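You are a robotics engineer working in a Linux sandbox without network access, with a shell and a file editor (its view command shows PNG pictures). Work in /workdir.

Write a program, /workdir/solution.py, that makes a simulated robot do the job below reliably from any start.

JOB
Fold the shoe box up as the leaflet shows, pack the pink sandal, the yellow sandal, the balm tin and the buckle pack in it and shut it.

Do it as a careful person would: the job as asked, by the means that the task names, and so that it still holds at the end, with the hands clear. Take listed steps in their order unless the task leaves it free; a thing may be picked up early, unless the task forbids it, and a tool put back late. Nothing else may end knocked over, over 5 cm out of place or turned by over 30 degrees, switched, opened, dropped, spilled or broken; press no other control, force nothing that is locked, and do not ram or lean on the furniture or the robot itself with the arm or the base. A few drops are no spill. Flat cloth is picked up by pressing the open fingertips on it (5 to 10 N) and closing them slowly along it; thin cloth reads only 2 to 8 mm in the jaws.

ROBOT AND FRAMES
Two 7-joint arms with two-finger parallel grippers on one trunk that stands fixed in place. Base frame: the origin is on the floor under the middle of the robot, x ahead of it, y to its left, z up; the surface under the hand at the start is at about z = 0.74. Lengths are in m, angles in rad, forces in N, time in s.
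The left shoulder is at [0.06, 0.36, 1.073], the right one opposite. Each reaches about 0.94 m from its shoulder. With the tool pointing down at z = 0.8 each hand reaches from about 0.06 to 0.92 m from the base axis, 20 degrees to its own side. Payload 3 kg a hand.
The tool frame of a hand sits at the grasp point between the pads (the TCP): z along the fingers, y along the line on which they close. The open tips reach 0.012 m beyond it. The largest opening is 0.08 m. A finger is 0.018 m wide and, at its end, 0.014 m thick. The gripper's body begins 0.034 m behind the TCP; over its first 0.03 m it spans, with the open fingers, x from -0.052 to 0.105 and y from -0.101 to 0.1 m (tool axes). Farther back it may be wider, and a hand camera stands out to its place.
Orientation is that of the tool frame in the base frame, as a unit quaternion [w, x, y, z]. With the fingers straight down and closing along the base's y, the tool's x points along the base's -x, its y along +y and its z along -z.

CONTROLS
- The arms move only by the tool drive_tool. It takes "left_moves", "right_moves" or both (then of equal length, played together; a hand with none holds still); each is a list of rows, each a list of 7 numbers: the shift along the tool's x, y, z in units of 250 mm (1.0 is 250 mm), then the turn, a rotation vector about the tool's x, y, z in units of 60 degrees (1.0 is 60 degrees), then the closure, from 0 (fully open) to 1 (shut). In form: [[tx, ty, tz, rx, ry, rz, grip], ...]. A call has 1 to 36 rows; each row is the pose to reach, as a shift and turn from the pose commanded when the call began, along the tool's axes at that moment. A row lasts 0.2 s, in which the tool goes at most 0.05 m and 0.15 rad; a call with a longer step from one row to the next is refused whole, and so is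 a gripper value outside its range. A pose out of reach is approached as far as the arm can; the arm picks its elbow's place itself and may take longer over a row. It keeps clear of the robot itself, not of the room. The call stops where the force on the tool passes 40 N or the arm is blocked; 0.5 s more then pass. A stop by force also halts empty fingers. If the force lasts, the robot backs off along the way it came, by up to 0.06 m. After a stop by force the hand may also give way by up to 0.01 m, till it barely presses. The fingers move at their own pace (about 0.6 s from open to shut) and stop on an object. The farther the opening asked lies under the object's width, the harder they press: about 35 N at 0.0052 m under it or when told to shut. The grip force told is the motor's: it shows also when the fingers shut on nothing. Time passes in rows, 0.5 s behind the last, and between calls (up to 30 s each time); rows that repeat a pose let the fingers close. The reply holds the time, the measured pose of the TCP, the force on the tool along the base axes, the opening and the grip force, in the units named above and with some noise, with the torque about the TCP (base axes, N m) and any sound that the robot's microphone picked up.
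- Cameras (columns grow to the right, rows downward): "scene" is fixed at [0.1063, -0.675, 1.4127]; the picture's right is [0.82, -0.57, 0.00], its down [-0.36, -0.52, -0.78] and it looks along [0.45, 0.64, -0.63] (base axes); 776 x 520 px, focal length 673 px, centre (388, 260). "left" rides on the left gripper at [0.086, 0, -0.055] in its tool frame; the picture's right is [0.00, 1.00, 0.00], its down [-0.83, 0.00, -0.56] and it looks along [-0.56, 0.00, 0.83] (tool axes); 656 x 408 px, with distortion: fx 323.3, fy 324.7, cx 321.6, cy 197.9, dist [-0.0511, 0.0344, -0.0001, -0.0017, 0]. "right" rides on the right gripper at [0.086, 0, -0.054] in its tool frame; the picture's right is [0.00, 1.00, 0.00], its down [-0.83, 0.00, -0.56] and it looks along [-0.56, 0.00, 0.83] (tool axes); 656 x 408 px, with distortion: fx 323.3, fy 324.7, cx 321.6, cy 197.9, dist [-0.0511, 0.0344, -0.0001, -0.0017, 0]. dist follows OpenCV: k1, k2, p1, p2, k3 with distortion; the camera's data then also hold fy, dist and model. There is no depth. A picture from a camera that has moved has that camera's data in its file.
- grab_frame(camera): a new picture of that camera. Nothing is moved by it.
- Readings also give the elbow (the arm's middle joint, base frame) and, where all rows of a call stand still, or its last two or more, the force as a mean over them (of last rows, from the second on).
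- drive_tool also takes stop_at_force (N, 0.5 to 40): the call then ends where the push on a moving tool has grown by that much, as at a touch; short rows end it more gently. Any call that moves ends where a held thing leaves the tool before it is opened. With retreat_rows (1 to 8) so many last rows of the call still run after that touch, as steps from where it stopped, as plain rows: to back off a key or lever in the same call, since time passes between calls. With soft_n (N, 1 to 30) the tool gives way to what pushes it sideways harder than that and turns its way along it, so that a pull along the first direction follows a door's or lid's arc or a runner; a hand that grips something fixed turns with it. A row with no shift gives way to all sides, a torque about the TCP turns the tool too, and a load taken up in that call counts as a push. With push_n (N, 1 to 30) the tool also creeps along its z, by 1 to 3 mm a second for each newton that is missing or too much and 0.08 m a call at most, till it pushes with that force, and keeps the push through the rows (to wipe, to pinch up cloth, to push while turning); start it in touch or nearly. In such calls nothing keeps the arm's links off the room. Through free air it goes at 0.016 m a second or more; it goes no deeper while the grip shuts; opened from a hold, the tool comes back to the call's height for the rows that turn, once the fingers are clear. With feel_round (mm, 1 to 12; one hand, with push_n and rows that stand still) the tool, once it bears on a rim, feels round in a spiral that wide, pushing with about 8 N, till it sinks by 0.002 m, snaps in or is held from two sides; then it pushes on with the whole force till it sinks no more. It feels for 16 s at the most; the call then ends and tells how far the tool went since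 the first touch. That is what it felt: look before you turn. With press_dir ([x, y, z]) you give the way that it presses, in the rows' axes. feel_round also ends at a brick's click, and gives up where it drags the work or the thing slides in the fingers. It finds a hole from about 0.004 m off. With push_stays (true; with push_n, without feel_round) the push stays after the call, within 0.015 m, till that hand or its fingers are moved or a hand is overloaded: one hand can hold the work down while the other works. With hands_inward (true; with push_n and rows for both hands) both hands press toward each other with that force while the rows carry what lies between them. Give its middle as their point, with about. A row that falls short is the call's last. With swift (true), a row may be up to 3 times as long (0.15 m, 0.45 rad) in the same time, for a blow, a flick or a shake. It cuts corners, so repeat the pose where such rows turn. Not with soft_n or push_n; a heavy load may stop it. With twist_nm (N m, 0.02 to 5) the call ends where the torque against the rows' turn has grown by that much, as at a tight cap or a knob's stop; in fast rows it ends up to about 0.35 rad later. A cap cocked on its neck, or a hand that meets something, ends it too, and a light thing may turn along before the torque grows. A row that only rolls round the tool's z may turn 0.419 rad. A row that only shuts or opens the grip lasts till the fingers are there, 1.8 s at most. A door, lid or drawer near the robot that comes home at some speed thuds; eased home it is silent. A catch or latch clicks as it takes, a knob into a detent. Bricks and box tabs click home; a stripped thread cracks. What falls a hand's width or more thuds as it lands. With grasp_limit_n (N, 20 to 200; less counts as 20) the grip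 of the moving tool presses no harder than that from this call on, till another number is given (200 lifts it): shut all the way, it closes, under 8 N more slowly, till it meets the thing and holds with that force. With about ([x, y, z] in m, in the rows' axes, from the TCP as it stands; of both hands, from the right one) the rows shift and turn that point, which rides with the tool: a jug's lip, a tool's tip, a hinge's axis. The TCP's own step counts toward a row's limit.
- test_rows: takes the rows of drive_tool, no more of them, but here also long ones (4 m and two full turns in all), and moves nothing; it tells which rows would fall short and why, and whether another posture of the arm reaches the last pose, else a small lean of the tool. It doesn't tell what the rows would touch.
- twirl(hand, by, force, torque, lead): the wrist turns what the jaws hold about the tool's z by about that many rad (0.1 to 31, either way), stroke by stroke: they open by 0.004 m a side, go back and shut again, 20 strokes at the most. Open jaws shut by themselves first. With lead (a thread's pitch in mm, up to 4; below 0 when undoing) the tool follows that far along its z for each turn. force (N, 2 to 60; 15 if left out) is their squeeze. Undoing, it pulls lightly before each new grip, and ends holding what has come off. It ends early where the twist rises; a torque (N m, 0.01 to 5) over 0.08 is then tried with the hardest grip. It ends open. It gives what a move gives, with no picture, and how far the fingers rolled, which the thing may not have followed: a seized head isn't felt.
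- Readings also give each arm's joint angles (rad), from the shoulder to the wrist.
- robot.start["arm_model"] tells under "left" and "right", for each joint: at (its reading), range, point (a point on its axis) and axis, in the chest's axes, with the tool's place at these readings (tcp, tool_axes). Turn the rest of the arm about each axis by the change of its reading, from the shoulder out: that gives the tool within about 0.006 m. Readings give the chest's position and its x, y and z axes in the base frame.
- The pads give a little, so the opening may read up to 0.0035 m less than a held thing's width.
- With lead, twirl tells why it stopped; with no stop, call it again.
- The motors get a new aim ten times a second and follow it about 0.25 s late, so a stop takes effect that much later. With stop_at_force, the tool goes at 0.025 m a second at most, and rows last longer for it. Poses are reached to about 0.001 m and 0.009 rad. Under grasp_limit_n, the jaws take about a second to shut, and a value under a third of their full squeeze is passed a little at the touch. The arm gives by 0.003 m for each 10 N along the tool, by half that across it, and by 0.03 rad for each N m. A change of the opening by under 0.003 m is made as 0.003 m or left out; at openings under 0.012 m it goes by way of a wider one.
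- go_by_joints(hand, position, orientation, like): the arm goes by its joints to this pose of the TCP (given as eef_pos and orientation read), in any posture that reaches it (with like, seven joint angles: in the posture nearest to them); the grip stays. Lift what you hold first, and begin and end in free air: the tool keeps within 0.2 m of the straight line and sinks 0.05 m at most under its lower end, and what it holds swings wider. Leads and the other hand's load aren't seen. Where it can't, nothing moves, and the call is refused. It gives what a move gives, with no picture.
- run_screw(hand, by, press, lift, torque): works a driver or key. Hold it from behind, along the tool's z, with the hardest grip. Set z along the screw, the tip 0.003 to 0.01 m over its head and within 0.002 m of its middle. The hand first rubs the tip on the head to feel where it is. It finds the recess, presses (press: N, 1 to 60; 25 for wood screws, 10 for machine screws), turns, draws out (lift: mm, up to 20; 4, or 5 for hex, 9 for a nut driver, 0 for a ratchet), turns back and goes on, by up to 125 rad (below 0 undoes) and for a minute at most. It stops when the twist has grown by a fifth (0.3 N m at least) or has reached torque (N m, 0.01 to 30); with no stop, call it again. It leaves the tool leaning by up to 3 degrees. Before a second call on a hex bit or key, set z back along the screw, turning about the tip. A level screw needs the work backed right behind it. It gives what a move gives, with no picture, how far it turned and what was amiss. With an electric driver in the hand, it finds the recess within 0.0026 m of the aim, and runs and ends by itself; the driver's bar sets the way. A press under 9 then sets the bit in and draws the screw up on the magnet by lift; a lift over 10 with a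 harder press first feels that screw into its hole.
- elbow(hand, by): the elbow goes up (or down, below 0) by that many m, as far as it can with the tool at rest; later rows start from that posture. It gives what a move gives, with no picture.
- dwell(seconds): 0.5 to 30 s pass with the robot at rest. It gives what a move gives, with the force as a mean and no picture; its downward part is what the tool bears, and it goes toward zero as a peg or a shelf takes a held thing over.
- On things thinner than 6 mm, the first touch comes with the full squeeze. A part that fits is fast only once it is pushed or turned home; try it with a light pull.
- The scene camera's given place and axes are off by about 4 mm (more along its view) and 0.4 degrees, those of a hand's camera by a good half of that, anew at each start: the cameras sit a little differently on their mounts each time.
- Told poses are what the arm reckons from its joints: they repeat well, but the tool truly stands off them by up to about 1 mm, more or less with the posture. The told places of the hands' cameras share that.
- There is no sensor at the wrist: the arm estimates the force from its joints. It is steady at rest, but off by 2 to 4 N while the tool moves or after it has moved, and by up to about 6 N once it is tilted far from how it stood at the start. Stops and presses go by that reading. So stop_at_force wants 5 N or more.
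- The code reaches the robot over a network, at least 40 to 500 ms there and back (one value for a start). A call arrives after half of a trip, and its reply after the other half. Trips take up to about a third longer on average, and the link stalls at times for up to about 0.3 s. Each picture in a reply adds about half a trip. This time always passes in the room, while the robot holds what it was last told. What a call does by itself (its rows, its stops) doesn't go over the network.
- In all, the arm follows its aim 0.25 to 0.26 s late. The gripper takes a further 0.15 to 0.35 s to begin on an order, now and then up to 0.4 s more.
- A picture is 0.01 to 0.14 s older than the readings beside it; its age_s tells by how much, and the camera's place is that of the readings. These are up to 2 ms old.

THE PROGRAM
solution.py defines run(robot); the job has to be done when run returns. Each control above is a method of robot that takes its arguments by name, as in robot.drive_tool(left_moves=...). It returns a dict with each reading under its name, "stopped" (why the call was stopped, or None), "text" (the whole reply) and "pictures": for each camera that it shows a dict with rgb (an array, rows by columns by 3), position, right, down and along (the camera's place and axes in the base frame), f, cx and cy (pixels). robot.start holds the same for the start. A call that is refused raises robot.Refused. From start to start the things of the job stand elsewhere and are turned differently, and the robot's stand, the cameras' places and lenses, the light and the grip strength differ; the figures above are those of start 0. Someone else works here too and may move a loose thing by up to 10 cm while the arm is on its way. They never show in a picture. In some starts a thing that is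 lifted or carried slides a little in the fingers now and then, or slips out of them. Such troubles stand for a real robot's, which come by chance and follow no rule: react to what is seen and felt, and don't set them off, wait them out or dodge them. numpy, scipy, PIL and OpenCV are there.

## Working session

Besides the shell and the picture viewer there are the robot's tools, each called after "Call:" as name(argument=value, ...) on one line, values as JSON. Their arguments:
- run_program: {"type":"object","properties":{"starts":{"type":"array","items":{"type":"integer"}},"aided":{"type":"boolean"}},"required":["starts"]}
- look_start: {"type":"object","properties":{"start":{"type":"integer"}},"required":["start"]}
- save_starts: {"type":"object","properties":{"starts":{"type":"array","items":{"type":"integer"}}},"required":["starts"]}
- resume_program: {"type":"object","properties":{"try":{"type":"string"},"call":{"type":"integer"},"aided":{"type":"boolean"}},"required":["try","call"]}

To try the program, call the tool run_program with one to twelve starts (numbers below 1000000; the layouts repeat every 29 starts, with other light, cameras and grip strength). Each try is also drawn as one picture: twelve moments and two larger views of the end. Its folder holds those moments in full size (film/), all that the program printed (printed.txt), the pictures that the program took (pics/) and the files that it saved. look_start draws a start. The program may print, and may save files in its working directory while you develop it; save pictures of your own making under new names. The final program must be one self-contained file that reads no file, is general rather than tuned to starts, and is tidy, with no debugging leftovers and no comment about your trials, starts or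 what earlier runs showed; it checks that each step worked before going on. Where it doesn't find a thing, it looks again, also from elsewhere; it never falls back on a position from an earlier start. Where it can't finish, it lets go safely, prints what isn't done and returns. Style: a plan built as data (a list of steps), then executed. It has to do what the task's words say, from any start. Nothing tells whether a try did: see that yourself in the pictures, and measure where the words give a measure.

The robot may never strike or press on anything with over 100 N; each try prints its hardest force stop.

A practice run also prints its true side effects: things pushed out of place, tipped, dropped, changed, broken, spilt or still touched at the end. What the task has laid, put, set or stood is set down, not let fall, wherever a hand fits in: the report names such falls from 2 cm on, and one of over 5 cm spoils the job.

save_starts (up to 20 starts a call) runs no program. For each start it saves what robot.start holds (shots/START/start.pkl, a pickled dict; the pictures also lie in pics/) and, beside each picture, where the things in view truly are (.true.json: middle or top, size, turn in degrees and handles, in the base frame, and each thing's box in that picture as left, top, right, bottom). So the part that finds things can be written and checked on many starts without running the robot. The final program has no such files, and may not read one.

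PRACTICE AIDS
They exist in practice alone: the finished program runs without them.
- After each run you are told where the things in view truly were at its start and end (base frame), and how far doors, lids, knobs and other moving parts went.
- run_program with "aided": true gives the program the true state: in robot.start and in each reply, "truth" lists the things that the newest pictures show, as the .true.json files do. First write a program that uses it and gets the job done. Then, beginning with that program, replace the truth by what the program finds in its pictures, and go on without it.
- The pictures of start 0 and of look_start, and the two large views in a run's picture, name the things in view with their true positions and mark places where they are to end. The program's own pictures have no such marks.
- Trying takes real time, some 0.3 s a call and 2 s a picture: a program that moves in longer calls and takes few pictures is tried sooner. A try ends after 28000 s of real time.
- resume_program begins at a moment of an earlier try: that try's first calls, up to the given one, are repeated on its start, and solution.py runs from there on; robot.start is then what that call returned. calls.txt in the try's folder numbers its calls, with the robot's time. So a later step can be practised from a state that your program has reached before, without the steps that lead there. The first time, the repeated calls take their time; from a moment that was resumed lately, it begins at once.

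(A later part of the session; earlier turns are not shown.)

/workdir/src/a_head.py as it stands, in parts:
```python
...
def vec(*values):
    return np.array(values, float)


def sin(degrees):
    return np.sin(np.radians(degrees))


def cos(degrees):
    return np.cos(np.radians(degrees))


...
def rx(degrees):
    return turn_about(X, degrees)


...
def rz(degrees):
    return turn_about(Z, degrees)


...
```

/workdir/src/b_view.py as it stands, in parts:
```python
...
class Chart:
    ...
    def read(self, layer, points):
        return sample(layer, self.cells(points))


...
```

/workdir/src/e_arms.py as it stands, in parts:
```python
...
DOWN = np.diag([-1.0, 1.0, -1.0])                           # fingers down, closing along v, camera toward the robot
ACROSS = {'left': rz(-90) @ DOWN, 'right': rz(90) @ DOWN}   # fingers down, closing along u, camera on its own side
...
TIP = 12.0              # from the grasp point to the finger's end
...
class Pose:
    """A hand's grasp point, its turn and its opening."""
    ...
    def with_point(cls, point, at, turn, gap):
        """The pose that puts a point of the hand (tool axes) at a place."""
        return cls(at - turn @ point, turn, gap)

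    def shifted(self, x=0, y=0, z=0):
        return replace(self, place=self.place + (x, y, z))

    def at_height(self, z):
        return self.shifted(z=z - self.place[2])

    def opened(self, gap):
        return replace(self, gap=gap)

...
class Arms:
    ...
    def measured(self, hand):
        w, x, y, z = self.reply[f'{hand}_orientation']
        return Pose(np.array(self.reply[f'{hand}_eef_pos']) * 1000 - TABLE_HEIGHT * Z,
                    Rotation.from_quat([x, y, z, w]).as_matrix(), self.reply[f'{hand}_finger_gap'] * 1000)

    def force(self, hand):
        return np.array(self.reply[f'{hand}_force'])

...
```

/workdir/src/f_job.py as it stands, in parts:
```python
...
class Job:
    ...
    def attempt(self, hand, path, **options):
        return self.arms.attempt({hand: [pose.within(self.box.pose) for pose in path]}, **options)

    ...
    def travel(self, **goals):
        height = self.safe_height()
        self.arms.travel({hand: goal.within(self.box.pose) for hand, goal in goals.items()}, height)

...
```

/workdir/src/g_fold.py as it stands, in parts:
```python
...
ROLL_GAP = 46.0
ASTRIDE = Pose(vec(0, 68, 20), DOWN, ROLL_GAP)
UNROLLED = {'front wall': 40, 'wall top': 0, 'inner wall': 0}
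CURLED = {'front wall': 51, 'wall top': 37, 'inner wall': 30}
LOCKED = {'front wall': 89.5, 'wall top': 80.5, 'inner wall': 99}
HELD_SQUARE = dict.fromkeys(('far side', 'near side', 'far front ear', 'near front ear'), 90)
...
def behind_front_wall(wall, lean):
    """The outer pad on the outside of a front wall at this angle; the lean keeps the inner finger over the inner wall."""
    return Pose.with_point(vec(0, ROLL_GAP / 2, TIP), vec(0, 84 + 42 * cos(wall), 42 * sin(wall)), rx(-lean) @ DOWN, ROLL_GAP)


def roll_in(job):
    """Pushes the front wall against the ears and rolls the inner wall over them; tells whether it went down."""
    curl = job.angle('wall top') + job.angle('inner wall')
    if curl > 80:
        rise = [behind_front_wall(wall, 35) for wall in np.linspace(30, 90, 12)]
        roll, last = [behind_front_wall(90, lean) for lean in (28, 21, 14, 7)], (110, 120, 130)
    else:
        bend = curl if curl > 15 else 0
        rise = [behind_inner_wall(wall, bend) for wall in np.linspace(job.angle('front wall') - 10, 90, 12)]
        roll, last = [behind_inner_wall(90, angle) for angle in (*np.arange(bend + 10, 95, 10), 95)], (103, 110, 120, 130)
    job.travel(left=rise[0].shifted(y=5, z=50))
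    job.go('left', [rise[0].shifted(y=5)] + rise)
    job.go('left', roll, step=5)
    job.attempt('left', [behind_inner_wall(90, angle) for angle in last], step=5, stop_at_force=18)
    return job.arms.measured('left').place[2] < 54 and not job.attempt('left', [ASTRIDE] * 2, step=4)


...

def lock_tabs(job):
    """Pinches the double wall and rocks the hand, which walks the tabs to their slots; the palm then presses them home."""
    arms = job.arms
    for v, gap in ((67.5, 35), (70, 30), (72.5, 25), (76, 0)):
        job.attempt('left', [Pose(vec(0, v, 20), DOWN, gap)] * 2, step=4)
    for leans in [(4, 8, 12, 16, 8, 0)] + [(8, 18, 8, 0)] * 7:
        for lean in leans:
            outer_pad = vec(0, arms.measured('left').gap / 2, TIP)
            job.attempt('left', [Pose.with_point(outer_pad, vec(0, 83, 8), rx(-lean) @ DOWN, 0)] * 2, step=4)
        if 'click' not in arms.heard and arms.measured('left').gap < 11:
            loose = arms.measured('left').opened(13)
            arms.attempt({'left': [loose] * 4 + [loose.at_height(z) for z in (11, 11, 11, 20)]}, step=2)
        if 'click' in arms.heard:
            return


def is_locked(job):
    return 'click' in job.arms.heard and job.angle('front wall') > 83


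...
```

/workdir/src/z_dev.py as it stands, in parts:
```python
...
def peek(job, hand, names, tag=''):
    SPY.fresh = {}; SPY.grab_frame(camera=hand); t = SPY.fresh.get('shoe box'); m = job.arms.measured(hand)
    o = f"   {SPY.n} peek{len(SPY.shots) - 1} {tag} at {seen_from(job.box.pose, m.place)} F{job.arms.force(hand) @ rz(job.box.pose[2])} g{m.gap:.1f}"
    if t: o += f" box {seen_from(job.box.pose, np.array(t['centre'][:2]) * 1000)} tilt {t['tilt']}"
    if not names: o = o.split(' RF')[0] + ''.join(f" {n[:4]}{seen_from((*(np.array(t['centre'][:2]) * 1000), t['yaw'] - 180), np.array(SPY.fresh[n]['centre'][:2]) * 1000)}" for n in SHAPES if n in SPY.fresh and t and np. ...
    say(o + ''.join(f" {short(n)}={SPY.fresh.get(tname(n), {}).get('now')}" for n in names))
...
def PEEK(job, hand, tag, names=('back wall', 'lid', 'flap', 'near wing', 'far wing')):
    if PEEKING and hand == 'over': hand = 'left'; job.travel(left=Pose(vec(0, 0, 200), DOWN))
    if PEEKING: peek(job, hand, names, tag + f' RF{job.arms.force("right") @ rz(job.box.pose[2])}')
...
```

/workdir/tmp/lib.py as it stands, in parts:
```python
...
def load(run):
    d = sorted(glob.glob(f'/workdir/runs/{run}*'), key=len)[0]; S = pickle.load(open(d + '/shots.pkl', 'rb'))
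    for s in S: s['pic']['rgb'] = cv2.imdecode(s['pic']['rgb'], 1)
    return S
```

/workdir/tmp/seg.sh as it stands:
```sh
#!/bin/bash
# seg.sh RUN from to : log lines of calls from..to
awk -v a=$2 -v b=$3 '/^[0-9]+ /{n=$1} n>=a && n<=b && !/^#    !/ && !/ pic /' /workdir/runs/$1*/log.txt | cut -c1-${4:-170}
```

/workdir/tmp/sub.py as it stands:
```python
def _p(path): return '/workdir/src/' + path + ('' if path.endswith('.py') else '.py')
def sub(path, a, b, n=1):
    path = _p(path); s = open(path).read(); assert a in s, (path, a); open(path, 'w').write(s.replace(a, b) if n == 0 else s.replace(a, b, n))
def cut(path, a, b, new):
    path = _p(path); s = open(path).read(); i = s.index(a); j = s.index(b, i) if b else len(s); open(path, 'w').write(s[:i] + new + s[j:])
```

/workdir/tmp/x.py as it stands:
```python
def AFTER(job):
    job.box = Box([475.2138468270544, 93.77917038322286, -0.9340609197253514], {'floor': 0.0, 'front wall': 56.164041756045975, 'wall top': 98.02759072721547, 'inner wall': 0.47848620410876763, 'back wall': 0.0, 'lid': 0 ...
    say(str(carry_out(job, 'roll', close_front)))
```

```bash
cd /workdir; cut -c1-170 runs/094_start38/notes.txt; grep "roll_in\|lock_tabs\|astride" runs/094_start38/log.txt | cut -c1-85 | head -40
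```

```text
END
   367 look0 d[-0.3  0.7] 0.0 err [-0.1  5.5] 0.1 fw=57(46) wt=99(42) iw=0(68)
   376 look1 d[-1.   0.7] 0.2 err [-0.   5.2] -0.7 fw=57(46) wt=99(42) iw=-0(68) fs=92
   383 look2 d[2.  0.2] -0.3 err [-0.1  5.4] 0.0 fw=57(46) wt=100(42) iw=-1(68) ns=93(92)
   437 look3 d[-3.9 -0.7] 0.9 err [ 0.  -1.2] -0.1 fw=60(52) wt=63(43) iw=54(69) fbe=92(88) nbe=88(88)
>> roll: the tabs have not clicked home
   448 look4 d[ 0.7 -0.5] -0.2 err [-0.2  0.3] -0.3 fw=53(52) wt=55(43) iw=55(69)
   457 look5 d[-1.6 -0.6] 0.4 err [ 0.2 -1.3] 0.0 fw=52(52) wt=50(42) iw=60(69) fs=92
   464 look6 d[ 1.7 -0.2] -0.3 err [-0.2 -1.5] -0.3 fw=52(52) wt=44(42) iw=67(69) ns=93(92)
   ! 471 lock_tabs:1315 stopped in row 2 (right hand): the force on the tool passed its limit at 40 N (the readings are from after the stop); the commanded pose is now th
   510 look7 d[ -0.1 -17.1] -0.0 err [-0.4 -0.5] -0.3 fw=60(52) wt=71(40) iw=30(69)
>> roll: the tabs have not clicked home
   520 look8 d[0.2 1.5] 0.0 err [-0.2  1. ] -0.3 wt=71(40) iw=30(69)
   529 look9 d[-0.9  0.4] 0.2 err [-0.   0.4] -0.1 fw=60(52) wt=72(40) iw=30(69) fs=92
   536 look10 d[1.4 0.2] -0.2 err [0.4 0.6] -0.3 fw=59(52) wt=73(40) iw=30(69) ns=93(92)
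   582 look11 d[ 0.7 -2.8] 0.2 err [0.  0.8] -0.1 fw=60(52) wt=93(40) iw=2(69)
>> roll: the tabs have not clicked home
   593 look12 d[-0.3  0.3] -0.1 err [-0.3  1.1] -0.2 wt=93(40) iw=3(69)
   602 look13 d[-0.7 -0.1] 0.3 err [-0.  1.] 0.1 fw=60(52) wt=92(40) iw=5(69) fs=92
   609 look14 d[1.3 0.2] -0.2 err [0.3 0.2] -0.2 fw=60(52) wt=91(40) iw=6(69) ns=93(92)
   ! 611 roll_in:1298 stopped in row 4 (left hand): the force on the tool passed its limit at 40 N (the readings are from after the stop); the commanded pose is now the m
>> roll: stopped in row 4 (left hand): the force on the tool passed its limit at 40 N (the readings are from after the stop); the commanded pose is now the measured one
   622 look15 d[-0.8  2.9] 0.2 err [-1.4  4.1] 0.1 fw=58(48) wt=89(42) iw=99(69) nbe=81(87)
   631 look16 d[-2.3  0.3] 0.7 err [-1.6  2.4] -0.2 fw=58(48) wt=88(42) iw=99(69) fs=91
   638 look17 d[2.3 0.8] -0.5 err [-0.4  3.3] 0.3 fw=58(48) wt=88(42) iw=99(69) ns=94(92)
   ! 640 roll_in:1298 stopped in row 4 (left hand): the force on the tool passed its limit at 40 N (the readings are from after the stop); the commanded pose is now the m
>> roll: stopped in row 4 (left hand): the force on the tool passed its limit at 40 N (the readings are from after the stop); the commanded pose is now the measured one
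   651 look18 d[0.7 1.9] -0.2 err [0.3 5.2] 0.1 fw=57(45) wt=100(42) iw=-0(69)
   660 look19 d[-1.5  1.4] 0.4 err [-0.1  5.6] -0.5 fw=57(45) wt=101(42) iw=-0(69) fs=92
   667 look20 d[2.3 0.1] -0.4 err [0.1 5.7] 0.0 fw=57(45) wt=101(42) iw=-1(69) ns=93(92)
   721 look21 d[-1.9  2.5] 0.4 err [-0.8  3.2] 0.4 fw=62(52) wt=77(43) iw=107(69) fbe=87(88)
>> roll: the tabs have not clicked home
False
384 733s roll_in:1297 | l [-0.9 112.8 94.7] F[2.4 0.5 -0.2] g45.0 | r [0.1 -194.7 15.
385 736s roll_in:1298 | l [1.1 73.2 65.4] F[2. 3.3 -0.2] g45.3 | r [0.1 -194.7 15.8] 
386 738s roll_in:1299 | l [0.5 63.6 56.5] F[-1.2 1.2 1.2] g45.3 | r [0.1 -194.7 15.8]
387 740s roll_in:1300 | l [1.2 65.6 43.9] F[3.3 -1.7 6.2] g45.3 | r [0.1 -194.7 15.8]
388 742s roll_in:1301 | l [1.4 68.1 21.1] F[0.3 -1.7 6.6] g45.3 | r [0.1 -194.7 15.8]
389 743s lock_tabs:1315 | l [1.3 67.2 21. ] F[2.2 -4.3 6.1] g35.7 | r [0.1 -194.5 15.
390 744s lock_tabs:1315 | l [1.4 67.6 21.2] F[2.5 -9. 6. ] g31.0 | r [0.1 -194.3 15.8
391 746s lock_tabs:1315 | l [0.9 72.1 20.7] F[2.6 -3.7 1.8] g25.4 | r [0.2 -194.2 15.
392 747s lock_tabs:1315 | l [0.7 74.4 19.9] F[1.1 -8.8 0.2] g9.0 | r [0.4 -193.7 15.9
393 748s lock_tabs:1319 | l [0.2 76.3 20.1] F[1. -12.4 2.1] g9.0 | r [0.1 -192.1 16. 
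394 748s lock_tabs:1319 | l [0.1 76.9 20.2] F[3.3 -14.3 0.8] g9.9 | r [0. -191.3 16.1
395 750s lock_tabs:1319 | l [0.1 77.1 20. ] F[3. -11.9 1.3] g10.9 | r [0. -191.2 16.1
396 750s lock_tabs:1319 | l [0.1 77.8 19.4] F[0.6 -12.2 0. ] g12.4 | r [-0.1 -190.8 1
397 752s lock_tabs:1319 | l [0.1 77.6 19.8] F[0.2 -5.7 3.3] g9.9 | r [-0.1 -190.8 16.
398 753s lock_tabs:1319 | l [0.4 77.5 19.9] F[-0.7 -6.7 -0.7] g9.0 | r [0.3 -190.7 16
399 757s lock_tabs:1322 | l [0.9 77.8 19.9] F[1.2 -2.6 0.6] g13.3 | r [0.3 -190.7 16.
400 758s lock_tabs:1319 | l [0.6 77.5 19.9] F[2.4 -5.7 1.3] g9.9 | r [0.3 -190.9 16.1
401 760s lock_tabs:1319 | l [-0.1 78.4 19.3] F[2.7 -14.2 1.2] g13.0 | r [0.1 -190.4 1
402 761s lock_tabs:1319 | l [0.1 77.9 20. ] F[1.4 -5.8 1.7] g9.9 | r [0.1 -190.4 16.1
403 762s lock_tabs:1319 | l [0.2 77.8 20.2] F[-2.1 -5.4 3.1] g9.0 | r [0.1 -190.4 16.
404 767s lock_tabs:1322 | l [1.1 77.9 19.8] F[2.1 -1.5 -0.3] g13.3 | r [0.1 -190.4 16
405 768s lock_tabs:1319 | l [0.8 77.9 19.9] F[3.2 -5. -0.3] g9.9 | r [0.1 -190.6 16.1
406 769s lock_tabs:1319 | l [0.2 78.8 19.3] F[4. -12.3 0. ] g13.0 | r [0. -190.3 16.1
407 770s lock_tabs:1319 | l [0.2 78.2 20. ] F[0.6 -4. 2.3] g10.2 | r [0. -190.3 16.1]
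408 771s lock_tabs:1319 | l [0.4 78. 20. ] F[-1.1 -2.1 3.3] g9.0 | r [0. -190.3 16.1]
409 776s lock_tabs:1322 | l [1.2 78.6 19.8] F[2.2 -2.1 0.3] g13.3 | r [0. -190.4 16.1
410 777s lock_tabs:1319 | l [0.9 78.1 19.8] F[3.4 -3.7 1.7] g9.9 | r [-0.1 -190.6 16.
411 778s lock_tabs:1319 | l [0.2 78.5 19.7] F[3.5 -11.5 0.4] g13.0 | r [-0.6 -190.5 1
412 779s lock_tabs:1319 | l [0.2 78.1 20.2] F[-0.1 -3.8 0.7] g9.9 | r [-0.6 -190.5 16
413 780s lock_tabs:1319 | l [0.4 78. 20.3] F[-1.3 -3.9 3. ] g9.0 | r [-0.6 -190.5 16.
414 785s lock_tabs:1322 | l [1.2 78.3 19.7] F[2.2 -1.4 0.9] g13.3 | r [-0.6 -190.5 16
415 786s lock_tabs:1319 | l [0.7 77.9 19.6] F[0.9 -3.2 -1.4] g10.2 | r [-0.6 -190.8 1
416 787s lock_tabs:1319 | l [-0. 78.6 19.3] F[3.5 -11.7 0.4] g13.0 | r [-0.7 -190.4 1
417 788s lock_tabs:1319 | l [0.2 78.5 20.1] F[2.7 -5.4 0.8] g10.2 | r [-0.7 -190.3 16
418 789s lock_tabs:1319 | l [0.4 78.4 20.2] F[0.6 -3.4 1.7] g9.0 | r [-0.7 -190.3 16.
419 794s lock_tabs:1322 | l [1.1 79. 19.8] F[2. -2.9 0.4] g13.3 | r [-0.7 -190.4 16. 
420 795s lock_tabs:1319 | l [0.6 78.3 19.8] F[3.6 -3.9 2.4] g9.9 | r [-0.7 -190.5 16.
421 796s lock_tabs:1319 | l [0.2 79. 19.4] F[2. -9.5 0.9] g13.0 | r [-0.8 -190.1 16. 
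422 798s lock_tabs:1319 | l [0.3 79. 20.1] F[1.1 -5. 0.6] g9.9 | r [-0.8 -190.1 16. ]
423 799s lock_tabs:1319 | l [0.4 78.8 20.2] F[1.5 -2.4 3.1] g9.0 | r [-0.8 -190.1 16.
```

```bash
cd /workdir; python3 - <<'E'
import pickle
L=pickle.load(open('/workdir/runs/094_start38/states.pkl','rb'))['looks']
l=[l for l in L if l['shots']==[3]][0]
open('/workdir/tmp/x.py','w').write('''def AFTER(job):
    job.box.pose = vec(*POSE)
    arms = job.arms; N = ('front wall', 'wall top', 'inner wall', 'far side', 'near side', 'far front ear', 'near front ear')
    peek(job, 'left', N, 'start')
    at = arms.measured('left')
    for z, gap in ((20, 13), (13, 13), (13, 10), (13, 0), (13, 10), (13, 13), (11, 13)):
        arms.attempt({'left': [at.at_height(z).opened(gap)] * 5}, step=2)
        peek(job, 'left', N, f'z {z} gap {gap}')
'''+f"POSE={list(map(float,l['pose']))}\n")
E
./build.py from=090_start38:12 call=398 last=11 extra=tmp/x.py
```

```text
resume 090_start38 call 398
```

Call:
resume_program(try="094_start38", call=398, aided=true)

```text
start 38: the program ran to its end; ended at 767 s after 15 calls; force stops 0; side effects: bx box inner is still touched; bx box lid is still touched; bx box roll is still touched; picture: runs/095_start38/film.png
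truly, at the start (base frame, m): shoe box middle [0.53, 0.037, 0.742], turned -172.0 degrees; pink sandal middle [0.432, 0.278, 0.76], turned 83.0 degrees; shoe box inside top [0.53, 0.035, 0.743], turned -172.0 degrees; yellow sandal middle [0.364, -0.37, 0.76], turned -143.0 degrees; balm tin middle [0.409, 0.412, 0.75], turned 54.0 degrees; buckle pack middle [0.462, -0.437, 0.751], turned -94.0 degrees; shoe box inner wall middle [0.509, 0.197, 0.741], turned to 0.0 degrees (shut 90.0, open 0.0); shoe box wall top middle [0.512, 0.17, 0.742], turned to 0.0 degrees (shut 90.0, open 0.0); shoe box front wall middle [0.516, 0.142, 0.742], turned to 0.0 degrees (shut 90.0, open 0.0); shoe box left front ear middle [0.646, 0.16, 0.742], turned to 0.0 degrees (shut 90.0, open 0.0); shoe box lid flap middle [0.57, -0.265, 0.741], turned to 0.0 degrees (shut 90.0, open 0.0); shoe box right front ear middle [0.386, 0.126, 0.742], turned to 0.0 degrees (shut 90.0, open 0.0); shoe box left side middle [0.66, 0.054, 0.742], turned to -0.0 degrees (shut 90.0, open 0.0); shoe box lid middle [0.557, -0.169, 0.741], turned to 0.0 degrees (shut 90.0, open 0.0); shoe box right lid wing middle [0.438, -0.188, 0.741], turned to 0.0 degrees (shut 90.0, open 0.0); box leaflet middle [0.787, 0.036, 0.873], turned -87.0 degrees
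truly, at the end (base frame, m): shoe box middle [0.476, 0.094, 0.741], turned 179.0 degrees; shoe box inside top [0.476, 0.093, 0.743], turned 179.0 degrees; yellow sandal middle [0.364, -0.37, 0.76], turned -143.0 degrees; shoe box front wall middle [0.477, 0.176, 0.766], turned to 89.7 degrees (shut 90.0, open 0.0); shoe box inner wall middle [0.477, 0.168, 0.769], turned to 107.0 degrees (shut 90.0, open 0.0); shoe box lid middle [0.473, -0.113, 0.741], turned to 0.0 degrees (shut 90.0, open 0.0); shoe box wall top middle [0.477, 0.173, 0.792], turned to 70.0 degrees (shut 90.0, open 0.0); shoe box back wall middle [0.474, -0.012, 0.741], turned to -0.0 degrees (shut 90.0, open 0.0); shoe box lid flap middle [0.472, -0.21, 0.742], turned to 0.3 degrees (shut 90.0, open 0.0); shoe box right lid wing middle [0.352, -0.115, 0.742], turned to 0.4 degrees (shut 90.0, open 0.0); shoe box left lid wing middle [0.594, -0.118, 0.742], turned to 0.2 degrees (shut 90.0, open 0.0); shoe box left side middle [0.582, 0.093, 0.766], turned to 91.7 degrees (shut 90.0, open 0.0); shoe box right side middle [0.37, 0.096, 0.766], turned to 91.7 degrees (shut 90.0, open 0.0); shoe box right back ear middle [0.397, 0.016, 0.765], turned to 87.6 degrees (shut 90.0, open 0.0); shoe box left back ear middle [0.553, 0.014, 0.765], turned to 87.9 degrees (shut 90.0, open 0.0); box leaflet middle [0.787, 0.036, 0.873], turned -87.0 degrees
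truly, parts that move: shoe box inner wall turns from 90 (shut) to 0 (open) degrees: 0 at the start, 0 to 116.9 on the way, 107 at the end; shoe box wall top turns from 90 (shut) to 0 (open) degrees: 0 at the start, 0 to 70 on the way, 70 at the end; shoe box front wall turns from 90 (shut) to 0 (open) degrees: 0 at the start, 0 to 90.3 on the way, 89.7 at the end; shoe box left front ear turns from 90 (shut) to 0 (open) degrees: 0 at the start, 0 to 0 on the way, 0 at the end; shoe box lid flap turns from 90 (shut) to 0 (open) degrees: 0 at the start, 0 to 0.3 on the way, 0.3 at the end; shoe box right front ear turns from 90 (shut) to 0 (open) degrees: 0 at the start, 0 to 0 on the way, 0 at the end; shoe box left side turns from 90 (shut) to 0 (open) degrees: -0 at the start, -0 to 92 on the way, 91.7 at the end; shoe box lid turns from 90 (shut) to 0 (open) degrees: 0 at the start, 0 to 7.4 on the way, 0 at the end
   413 peek7 z 11 gap 13 at [ 1.3 77.4 19.6] F[-5.2  0.  23.7] g13.9 box [ 0.1 -1.4] tilt 0 fw=89.7 wt=70.0 iw=107.0 fs=91.7 ns=91.7 ffe=None nfe=None in step 0, 0 troubles, 28s real
```

```bash
cd /workdir; cut -c1-190 runs/095_start38/notes.txt
```

```text
END
   399 peek0 start at [ 0.1 77.6 19.9] F[-0.7 -6.7 -0.7] g9.0 box [ 0.1 -1.4] tilt 0 fw=90.1 wt=68.0 iw=112.1 fs=91.7 ns=91.7 ffe=None nfe=None
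   401 peek1 z 20 gap 13 at [ 0.4 78.4 19.9] F[ 0.4 -2.9  0.2] g13.3 box [ 0.1 -1.4] tilt 0 fw=89.9 wt=68.6 iw=109.9 fs=91.7 ns=91.7 ffe=None nfe=None
   403 peek2 z 13 gap 13 at [ 0.9 78.2 19.6] F[-6.5 -0.2 18.7] g13.3 box [ 0.1 -1.4] tilt 0 fw=89.9 wt=69.4 iw=109.2 fs=91.7 ns=91.7 ffe=None nfe=None
   405 peek3 z 13 gap 10 at [ 1.1 77.3 19.7] F[-3.8 -0.7 17.3] g10.9 box [ 0.1 -1.4] tilt 0 fw=89.9 wt=69.4 iw=109.2 fs=91.7 ns=91.7 ffe=None nfe=None
   407 peek4 z 13 gap 0 at [ 1.2 77.3 19.7] F[-3.2 -1.1 17.2] g9.0 box [ 0.1 -1.4] tilt 0 fw=90.0 wt=69.7 iw=110.4 fs=91.7 ns=91.7 ffe=None nfe=None
   409 peek5 z 13 gap 10 at [ 1.2 77.  19.8] F[ 1.3 -2.6  2.8] g10.5 box [ 0.1 -1.4] tilt 0 fw=89.9 wt=69.4 iw=109.1 fs=91.7 ns=91.7 ffe=None nfe=None
   411 peek6 z 13 gap 13 at [ 1.2 77.4 19.8] F[ 0.7 -2.6  1.2] g13.9 box [ 0.1 -1.4] tilt 0 fw=89.7 wt=69.1 iw=107.7 fs=91.7 ns=91.7 ffe=None nfe=None
   413 peek7 z 11 gap 13 at [ 1.3 77.4 19.6] F[-5.2  0.  23.7] g13.9 box [ 0.1 -1.4] tilt 0 fw=89.7 wt=70.0 iw=107.0 fs=91.7 ns=91.7 ffe=None nfe=None
```

```bash
cd /workdir; python3 - <<'E'
s=open('tmp/x.py').read()
i=s.index('    for z'); j=s.index('POSE=')
open('tmp/x.py','w').write(s[:i]+'''    for z, gap, dv in ((20, 10, 0), (12, 10, 0), (10, 10, 0), (8.5, 10, 0), (8.5, 10, 2), (8.5, 10, 4), (8.5, 10, -2), (20, 10, 0)):
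        arms.attempt({'left': [at.at_height(z).opened(gap).shifted(y=dv)] * 10}, step=2)
        peek(job, 'left', N, f'z {z} gap {gap} dv {dv}')
    job.arms.attempt({'right': [arms.aim['right'].at_height(100)]})
    job.travel(right=Pose(vec(0, -110, 90), rx(35) @ ACROSS['right'] @ rz(0)))
    peek(job, 'right', N, 'view')
'''+s[j:])
E
sed -i "s/rx(35) @ ACROSS\['right'\] @ rz(0)/rx(15) @ ACROSS['right']/" tmp/x.py; ./build.py from=090_start38:12 call=398 last=11 extra=tmp/x.py
```

```text
resume 090_start38 call 398
```

Call:
resume_program(try="094_start38", call=398, aided=true)

```text
start 38: the program ran to its end; ended at 778 s after 21 calls; force stops 0; side effects: bx box front is still touched; bx box inner is still touched; bx box roll is still touched; picture: runs/096_start38/film.png
truly, at the start (base frame, m): shoe box middle [0.53, 0.037, 0.742], turned -172.0 degrees; pink sandal middle [0.432, 0.278, 0.76], turned 83.0 degrees; shoe box inside top [0.53, 0.035, 0.743], turned -172.0 degrees; yellow sandal middle [0.364, -0.37, 0.76], turned -143.0 degrees; balm tin middle [0.409, 0.412, 0.75], turned 54.0 degrees; buckle pack middle [0.462, -0.437, 0.751], turned -94.0 degrees; shoe box inner wall middle [0.509, 0.197, 0.741], turned to 0.0 degrees (shut 90.0, open 0.0); shoe box wall top middle [0.512, 0.17, 0.742], turned to 0.0 degrees (shut 90.0, open 0.0); shoe box front wall middle [0.516, 0.142, 0.742], turned to 0.0 degrees (shut 90.0, open 0.0); shoe box left front ear middle [0.646, 0.16, 0.742], turned to 0.0 degrees (shut 90.0, open 0.0); shoe box lid flap middle [0.57, -0.265, 0.741], turned to 0.0 degrees (shut 90.0, open 0.0); shoe box right front ear middle [0.386, 0.126, 0.742], turned to 0.0 degrees (shut 90.0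, open 0.0); shoe box left side middle [0.66, 0.054, 0.742], turned to -0.0 degrees (shut 90.0, open 0.0); shoe box lid middle [0.557, -0.169, 0.741], turned to 0.0 degrees (shut 90.0, open 0.0); shoe box right lid wing middle [0.438, -0.188, 0.741], turned to 0.0 degrees (shut 90.0, open 0.0); box leaflet middle [0.787, 0.036, 0.873], turned -87.0 degrees
truly, at the end (base frame, m): shoe box middle [0.476, 0.094, 0.741], turned 179.0 degrees; pink sandal middle [0.353, 0.328, 0.76], turned -180.0 degrees; shoe box inside top [0.476, 0.093, 0.743], turned 179.0 degrees; yellow sandal middle [0.364, -0.37, 0.76], turned -143.0 degrees; balm tin middle [0.409, 0.412, 0.75], turned 54.0 degrees; shoe box front wall middle [0.477, 0.176, 0.766], turned to 89.5 degrees (shut 90.0, open 0.0); shoe box inner wall middle [0.477, 0.169, 0.766], turned to 90.4 degrees (shut 90.0, open 0.0); shoe box wall top middle [0.477, 0.173, 0.791], turned to 89.9 degrees (shut 90.0, open 0.0); shoe box left front ear middle [0.553, 0.172, 0.765], turned to 89.6 degrees (shut 90.0, open 0.0); shoe box right front ear middle [0.4, 0.174, 0.765], turned to 89.6 degrees (shut 90.0, open 0.0); shoe box back wall middle [0.474, -0.012, 0.741], turned to 0.0 degrees (shut 90.0, open 0.0); shoe box right back ear middle [0.396, 0.016, 0.765], turned to 87.6 degrees (shut 90.0, open 0.0); shoe box left back ear middle [0.553, 0.014, 0.765], turned to 87.9 degrees (shut 90.0, open 0.0); shoe box left side middle [0.581, 0.093, 0.766], turned to 91.6 degrees (shut 90.0, open 0.0); shoe box lid middle [0.473, -0.113, 0.741], turned to 0.0 degrees (shut 90.0, open 0.0); shoe box right side middle [0.37, 0.096, 0.766], turned to 91.5 degrees (shut 90.0, open 0.0)
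truly, parts that move: shoe box inner wall turns from 90 (shut) to 0 (open) degrees: 0 at the start, 0 to 112.1 on the way, 90.4 at the end; shoe box wall top turns from 90 (shut) to 0 (open) degrees: 0 at the start, 0 to 90.2 on the way, 89.9 at the end; shoe box front wall turns from 90 (shut) to 0 (open) degrees: 0 at the start, 0 to 90.3 on the way, 89.5 at the end; shoe box left front ear turns from 90 (shut) to 0 (open) degrees: 0 at the start, 0 to 89.6 on the way, 89.6 at the end; shoe box lid flap turns from 90 (shut) to 0 (open) degrees: 0 at the start, 0 to 0.3 on the way, 0.3 at the end; shoe box right front ear turns from 90 (shut) to 0 (open) degrees: 0 at the start, 0 to 89.6 on the way, 89.6 at the end; shoe box left side turns from 90 (shut) to 0 (open) degrees: -0 at the start, -0 to 91.7 on the way, 91.6 at the end; shoe box lid turns from 90 (shut) to 0 (open) degrees: 0 at the start, 0 to 1.4 on the way, 0 at the end
   419 peek9 view at [   0.3 -109.9   90.6] F[ 0.  -1.  -0.7] g79.7 box [ 0.1 -1.4] tilt 0 fw=89.5 wt=89.9 iw=90.4 fs=91.6 ns=91.5 ffe=89.6 nfe=89.6 in step 0, 0 troubles, 52s real
```

```bash
cd /workdir; cut -c1-190 runs/096_start38/notes.txt
```

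```text
END
   399 peek0 start at [ 0.1 77.6 19.9] F[-0.7 -6.7 -0.7] g9.0 box [ 0.1 -1.4] tilt 0 fw=90.1 wt=68.0 iw=112.1 fs=91.7 ns=91.7 ffe=None nfe=None
   401 peek1 z 20 gap 10 dv 0 at [ 1.2 77.9 20.1] F[ 1.8 -3.2  0.1] g10.9 box [ 0.1 -1.4] tilt 0 fw=90.0 wt=68.9 iw=110.9 fs=91.7 ns=91.7 ffe=None nfe=None
   403 peek2 z 12 gap 10 dv 0 at [ 1.5 77.9 19.4] F[-2.8 -0.6 18. ] g10.9 box [ 0.1 -1.4] tilt 0 fw=89.9 wt=70.4 iw=109.0 fs=91.7 ns=91.7 ffe=None nfe=None
   405 peek3 z 10 gap 10 dv 0 at [ 1.6 77.8 19.3] F[-6.  -1.3 23.8] g10.9 box [ 0.1 -1.4] tilt 0 fw=89.8 wt=71.1 iw=108.2 fs=91.7 ns=91.7 ffe=None nfe=None
   ! 406 AFTER:1857 heard: click, click
   407 peek4 z 8.5 gap 10 dv 0 at [ 1.9 77.1 17.7] F[-5.8 -0.2 24.8] g10.5 box [ 0.1 -1.4] tilt 0 fw=89.7 wt=87.1 iw=92.4 fs=91.6 ns=91.5 ffe=None nfe=None
   409 peek5 z 8.5 gap 10 dv 2 at [ 1.9 77.4 17.7] F[-2.  -4.5 21.5] g10.5 box [ 0.1 -1.4] tilt 0 fw=89.5 wt=87.8 iw=92.1 fs=91.6 ns=91.5 ffe=None nfe=None
   411 peek6 z 8.5 gap 10 dv 4 at [ 1.8 78.  17.8] F[-2.3 -9.7 21.2] g10.5 box [ 0.1 -1.4] tilt 0 fw=89.5 wt=88.3 iw=92.1 fs=91.6 ns=91.5 ffe=None nfe=None
   413 peek7 z 8.5 gap 10 dv -2 at [ 1.8 76.8 17.5] F[-5.   3.4 24.5] g10.2 box [ 0.1 -1.4] tilt 0 fw=90.3 wt=90.2 iw=89.2 fs=91.6 ns=91.5 ffe=None nfe=None
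   ! 414 AFTER:1857 stopped in row 3 (left hand): the held thing left the tool; the commanded pose is now the measured one
   415 peek8 z 20 gap 10 dv 0 at [ 1.9 77.7 17.5] F[ 0.4 -1.6  1.4] g9.6 box [ 0.1 -1.4] tilt 0 fw=89.5 wt=90.1 iw=90.3 fs=91.6 ns=91.5 ffe=None nfe=None
   419 peek9 view at [   0.3 -109.9   90.6] F[ 0.  -1.  -0.7] g79.7 box [ 0.1 -1.4] tilt 0 fw=89.5 wt=89.9 iw=90.4 fs=91.6 ns=91.5 ffe=89.6 nfe=89.6
```

```bash
cd /workdir; cat src/h_lid.py
```

```text
# ---------------------------------------------------------------------------------------------------- the lid

LID = 153.0
WALL = 49.2
RAISED = {'back wall': 44, 'lid': 10}
SHUT = {'back wall': 89, 'lid': 92, 'flap': 87}
SPRUNG = {'back wall': 52, 'lid': 50, 'flap': 48}


def lid_point(wall, lid, distance=LID, outside=0):
    """A point of the lid, by its distance from the lid's crease, with the back wall and the lid at these angles."""
    slope = wall + lid
    return vec(0, -81.5 - WALL * cos(wall) - distance * cos(slope) - outside * sin(slope),
               HALF_CARD + WALL * sin(wall) + distance * sin(slope) - outside * cos(slope))


def raise_lid(job):
    """Lifts the lid by its flap, then pushes it on from behind, which creases the back wall and the lid."""
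    take_hold(job, BY_FRONT_WALL)

    def on_flap(wall, lid, gap, distance=32):
        lean = np.interp(wall + lid, [0, 36, 66], [-6, -4, 18])
        return Pose(lid_point(wall, lid) + distance * vec(0, sin(lean), cos(lean)), rx(-lean) @ DOWN, gap)

    def behind(slope):
        lid = np.interp(slope, [10, 105, 120], [0, 15, 30])
        lean = np.interp(slope, [20, 60], [42, 32])
        if slope < 90 - lean:
            at = lid_point(slope - lid, lid, LID + HALF_CARD, HALF_CARD) - 15 * vec(0, -sin(lean), cos(lean))
        else:
            at = lid_point(slope - lid, lid, LID - 15, HALF_CARD)
        return Pose.with_point(vec(-HALF_FINGER, 0, TIP), at, rx(lean) @ ACROSS['right'], 70)

    job.expect(RAISED, {'back wall': 0, 'lid': 0})
    if job.angle('back wall') < 15:
        job.travel(right=on_flap(0, 0, 70, 80))
        job.go('right', [on_flap(0, 0, gap) for gap in (70, 0, 0)])
        check(job.arms.measured('right').gap > 1, 'the flap is not in the jaws')
        job.go('right', [on_flap(wall, wall / 10, 0) for wall in range(4, 61, 4)])
        job.arms.wait(3)
        job.go('right', [on_flap(wall, 1, 0) for wall in (50, 40, 30)] + [on_flap(30, 1, 50)] * 2 + [on_flap(30, 1, 50, 90)])
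        job.box.angles['back wall'] = 25
    job.travel(right=behind(20).shifted(y=-50, z=90))
    job.go('right', [behind(20).shifted(y=-20)] + [behind(slope) for slope in range(20, 116, 5)])
    job.arms.wait(8)
    job.go('right', [behind(slope) for slope in range(105, 34, -10)] + [behind(35).shifted(y=-50, z=30)])
    job.box.angles |= RAISED
    job.let_go(BY_FRONT_WALL)
    job.look_from_lookout('left')
    check(job.angle('back wall') > 25, 'the back wall stays flat')


LID_GAP = 60.0
TUCKED = 12.0   # with less than this angle yet to go, the flap's edge is well behind the front wall
SEATED = 0.7    # with less than this, the lid lies flush with the walls


def behind_lid(slope):
    """The right hand's front finger pushing the outside of the lid, which stands at this slope."""
    wall = np.interp(slope, [50, 110], [42, 85])
    distance = np.interp(slope, [55, 90, 105], [149, 124, 109])
    return Pose.with_point(vec(0, LID_GAP / 2 + FINGER, TIP), lid_point(wall, slope - wall, distance, HALF_CARD), rx(50) @ DOWN, LID_GAP)


def astride_lid(rest, sink=0):
    """The right hand's rear finger behind the back wall, its front finger on the lid, which has this angle yet to go."""
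    lean = rest + np.degrees(np.arcsin((8.7 * cos(rest) - 2 * sin(rest) + HALF_CARD - sink) / LID_GAP))
    return Pose.with_point(vec(0, -LID_GAP / 2, TIP), vec(0, -83.5, 42), rx(lean) @ DOWN, LID_GAP)


def felt_rest(job):
    """The angle that the lid has yet to go, as the finger on it tells."""
    hand = job.arms.measured('right')
    _, v, z = seen_from(job.box.pose, hand.place + hand.turn @ vec(0, hand.gap / 2, TIP)) - lid_point(90, 0, 0)
    return np.degrees(np.arctan2(z - HALF_CARD, v))


def in_front(v, z, lean):
    """The left hand, leaning back from the box, with the edge of its fingertips at (v, z)."""
    return Pose.with_point(vec(-HALF_FINGER, 0, TIP), vec(0, v, z), rx(-lean) @ ACROSS['left'], LID_GAP)


def on_flap(rest, bend):
    """The left fingertips on the middle of the flap, bent by so much, of a lid that has this angle yet to go."""
    slant, distance = bend - rest, min(29, 1.4 * rest)
    return in_front(-81.5 + LID * cos(rest) + distance * cos(slant) + HALF_CARD * sin(slant),
                    WALL + HALF_CARD + LID * sin(rest) - distance * sin(slant) + HALF_CARD * cos(slant), min(35, 6 + rest))


def shut_lid(job):
    """The right hand folds the lid over while the left backs the box, then tucks the flap in behind the front wall."""
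    for hand in HANDS:
        job.arms.raise_elbow(hand)
    job.travel(**{hand: job.lookout(hand) for hand in HANDS})
    job.look(['left'])
    check(job.angle('back wall') > 25, 'the back wall lies flat')
    job.expect(SHUT, SPRUNG, RAISED | {'flap': 48})
    slope = job.angle('back wall') + job.angle('lid')
    if slope < 85:
        push = [behind_lid(slope) for slope in np.linspace(min(50, slope - 5), 105, 12)]
    else:
        push = [astride_lid(45).shifted(y=-y) for y in range(100, 30, -10)]
    job.travel(left=in_front(100, 80, 25), right=push[0].shifted(y=-60, z=30))
    job.go('left', [in_front(95, 35, 25), in_front(84, 35, 25)])
    job.go('right', [push[0].shifted(y=-15)] + push)
    PEEK(job, 'left', 'pushed')
    job.go('right', [astride_lid(45).shifted(y=-y) for y in (28, 0)], step=8)
    PEEK(job, 'left', 'astride')
    job.go('left', [in_front(140, 35, 25), in_front(140, 140, 35)])
    job.go('right', [astride_lid(rest) for rest in (40, 36, 32, 28)])
    for bends in ((0, 30, 60), (75, 90), (100, 110)):
        PEEK(job, 'left', f'rest {felt_rest(job):.1f}')
        job.go('left', [on_flap(felt_rest(job), bend) for bend in bends], step=8)
    for aim in range(23, 2, -5):
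        PEEK(job, 'left', f'rest {felt_rest(job):.1f}')
        rests = np.maximum(felt_rest(job) - vec(2, 4.5), TUCKED - 2)
        job.go_both([on_flap(rest, 122 - rest / 2) for rest in rests], [astride_lid(aim + 2.5), astride_lid(aim)], step=6)
        if felt_rest(job) < TUCKED:
            break
    PEEK(job, 'left', f'rest {felt_rest(job):.1f}')
    job.go('left', [in_front(80, 68, 18), in_front(140, 100, 18)], step=10)
    PEEK(job, 'left', f'rest {felt_rest(job):.1f}')
    job.go('right', [astride_lid(rest) for rest in np.linspace(aim, 0, 5)[1:]] + [astride_lid(0, sink=3)] * 2)
    for _ in range(5):
        job.arms.wait(3)
        PEEK(job, 'left', f'rest {felt_rest(job):.1f}')
        if felt_rest(job) < SEATED:
            break
        job.go('right', [astride_lid(7)] * 2 + [astride_lid(0, sink=6)] * 2)
    seated = felt_rest(job) < SEATED
    job.go('right', [astride_lid(0).shifted(y=-5, z=5), astride_lid(0).shifted(y=-40, z=20), astride_lid(0).shifted(y=-90, z=60)])
    job.box.angles |= SPRUNG
    job.travel(**{hand: job.lookout(hand) for hand in HANDS})
    job.look(HANDS)
    check(seated, 'the lid rests on something')
    check(job.angle('back wall') + job.angle('lid') > 173, 'the lid has sprung open')
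```

```bash
cd /workdir/tmp; python3 - <<'E'
exec(open('sub.py').read())
cut('g_fold', 'def lock_tabs(job):', 'def is_locked', '''def press_home(arms):
    """Presses the wall top down with the palm, the jaws loose round the double wall."""
    loose = arms.measured('left').opened(10)
    arms.attempt({'left': [loose] * 4})
    for _ in range(4):
        lacking = PRESS_HOME - arms.force('left')[2]
        arms.attempt({'left': [arms.aim['left'].shifted(z=-np.clip(lacking / 3.5, 0, 5))] * 6}, step=2)
        PEEK(SPY.job, 'left', 'home', ('front wall', 'wall top', 'inner wall'))
    arms.attempt({'left': [loose]}, step=2)


def lock_tabs(job):
    """Pinches the double wall and rocks the hand, which walks the tabs over the floor to their slots, and presses them home."""
    arms = job.arms
    for v, gap in ((67.5, 35), (70, 30), (72.5, 25), (76, 0)):
        job.attempt('left', [Pose(vec(0, v, 20), DOWN, gap)] * 2, step=4)
    for leans in [(4, 8, 12, 16, 8, 0)] + [(8, 18, 8, 0)] * 7:
        for lean in leans:
            outer_pad = vec(0, arms.measured('left').gap / 2, TIP)
            job.attempt('left', [Pose.with_point(outer_pad, vec(0, 83, 8), rx(-lean) @ DOWN, 0)] * 2, step=4)
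        if 'click' in arms.heard or arms.measured('left').gap < 11:
            press_home(arms)
        if 'click' in arms.heard:
            return


''')
sub('g_fold', "ASTRIDE = Pose", "PRESS_HOME = 32     # N\nASTRIDE = Pose")
sub('g_fold', "LOCKED = {'front wall': 89.5, 'wall top': 80.5, 'inner wall': 99}", "LOCKED = {'front wall': 89.5, 'wall top': 90, 'inner wall': 90}")
sub('g_fold', "CURLED = {'front wall': 51, 'wall top': 37, 'inner wall': 30}", "CURLED = {'front wall': 51, 'wall top': 37, 'inner wall': 30}")
sub('g_fold', "np.linspace(30, 90, 12)]\n        roll, last", "np.linspace(38, 90, 12)]\n        roll, last")
E
cd /workdir; tmp/seg.sh 094_start38 610 612 120; tmp/seg.sh 094_start38 465 472 120; ./build.py peek=1
```

```text
610 1125s roll_in:1297 | l [0.4 113.1 93.9] F[1.9 -0.6 1.1] g45.0 | r [0.4 -194.5 16. ] F[-2.3 -2. 22. ] g69.8 | q[0.7 0
611 1126s roll_in:1298 | l [0.9 113. 46.5] F[1.3 -0.7 2.5] g45.0 | r [0.8 -195.1 16.4] F[0.6 0.3 0.2] g69.8 | q[0.7 0.4 
   ! stopped in row 4 (left hand): the force on the tool passed its limit at 40 N (the readings are from after the stop)
# >> roll: stopped in row 4 (left hand): the force on the tool passed its limit at 40 N (the readings are from after the
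612 1128s withdraw:960 | l [0.5 112.3 109.5] F[-0.1 0.7 0.6] g45.0 | r [0.6 -194.6 16.4] F[0.5 -0.1 -0.4] g69.8 | q[0.7 
465 888s roll_in:1297 | l [-0.3 113.6 93.8] F[1.4 -0.4 0.9] g45.0 | r [0. -192.7 15.9] F[-0.5 -3.5 20.9] g69.8 | q[0.5 0
466 891s roll_in:1298 | l [0.6 73.2 65.3] F[2.1 4.5 0.8] g45.3 | r [0. -192.7 15.9] F[-0.4 -3.7 20.9] g69.8 | q[0.5 0.3 
467 893s roll_in:1299 | l [0. 62.9 56.7] F[2.6 3.8 2.7] g45.3 | r [0. -192.7 15.9] F[0.1 -2.9 20.6] g69.8 | q[0.9 0.4 -0
468 894s roll_in:1300 | l [0.3 66.8 41.1] F[1.7 1.2 4. ] g45.3 | r [0.1 -192.7 15.9] F[-0.6 -3.8 20.9] g69.8 | q[1. 0.4 
469 896s roll_in:1301 | l [0.2 69.2 21.4] F[0.5 3.4 5.7] g45.0 | r [0.1 -192.7 15.9] F[-0.3 -3.7 20.9] g69.8 | q[1. 0.5 
470 897s lock_tabs:1315 | l [0.4 73.1 20.5] F[0.4 14.8 7.1] g37.8 | r [0.1 -193.4 15.9] F[-2.2 -5.4 21.2] g69.8 | q[1. 0
471 898s lock_tabs:1315 | l [0.8 74.7 19.8] F[0.8 1.1 0.7] g29.8 | r [0.5 -193.7 16.3] F[0. -0.3 0.6] g69.8 | q[1. 0.5 -
   ! stopped in row 2 (right hand): the force on the tool passed its limit at 40 N (the readings are from after the stop
472 899s lock_tabs:1315 | l [0.2 72.4 20. ] F[1.8 1.6 1.5] g26.4 | r [0.5 -194.1 16.4] F[0.3 -1.1 0.3] g69.8 | q[1. 0.5 
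```

```bash
cd /workdir/tmp; python3 - <<'E'
exec(open('sub.py').read())
sub('g_fold', "np.linspace(38, 90, 12)]\n        roll, last", "np.linspace(30, 90, 12)]\n        roll, last")
sub('g_fold', "    return Pose.with_point(vec(0, ROLL_GAP / 2, TIP), vec(0, 84 + 42 * cos(wall), 42 * sin(wall)), rx(-lean) @ DOWN, ROLL_GAP)",
"    at = vec(0, 84 + 42 * cos(wall), 18 + 24 * sin(wall))\n    return Pose.with_point(vec(0, ROLL_GAP / 2, TIP), at, rx(-lean) @ DOWN, ROLL_GAP)")
E
cd /workdir; ./build.py peek=1
```

```text
(no output)
```

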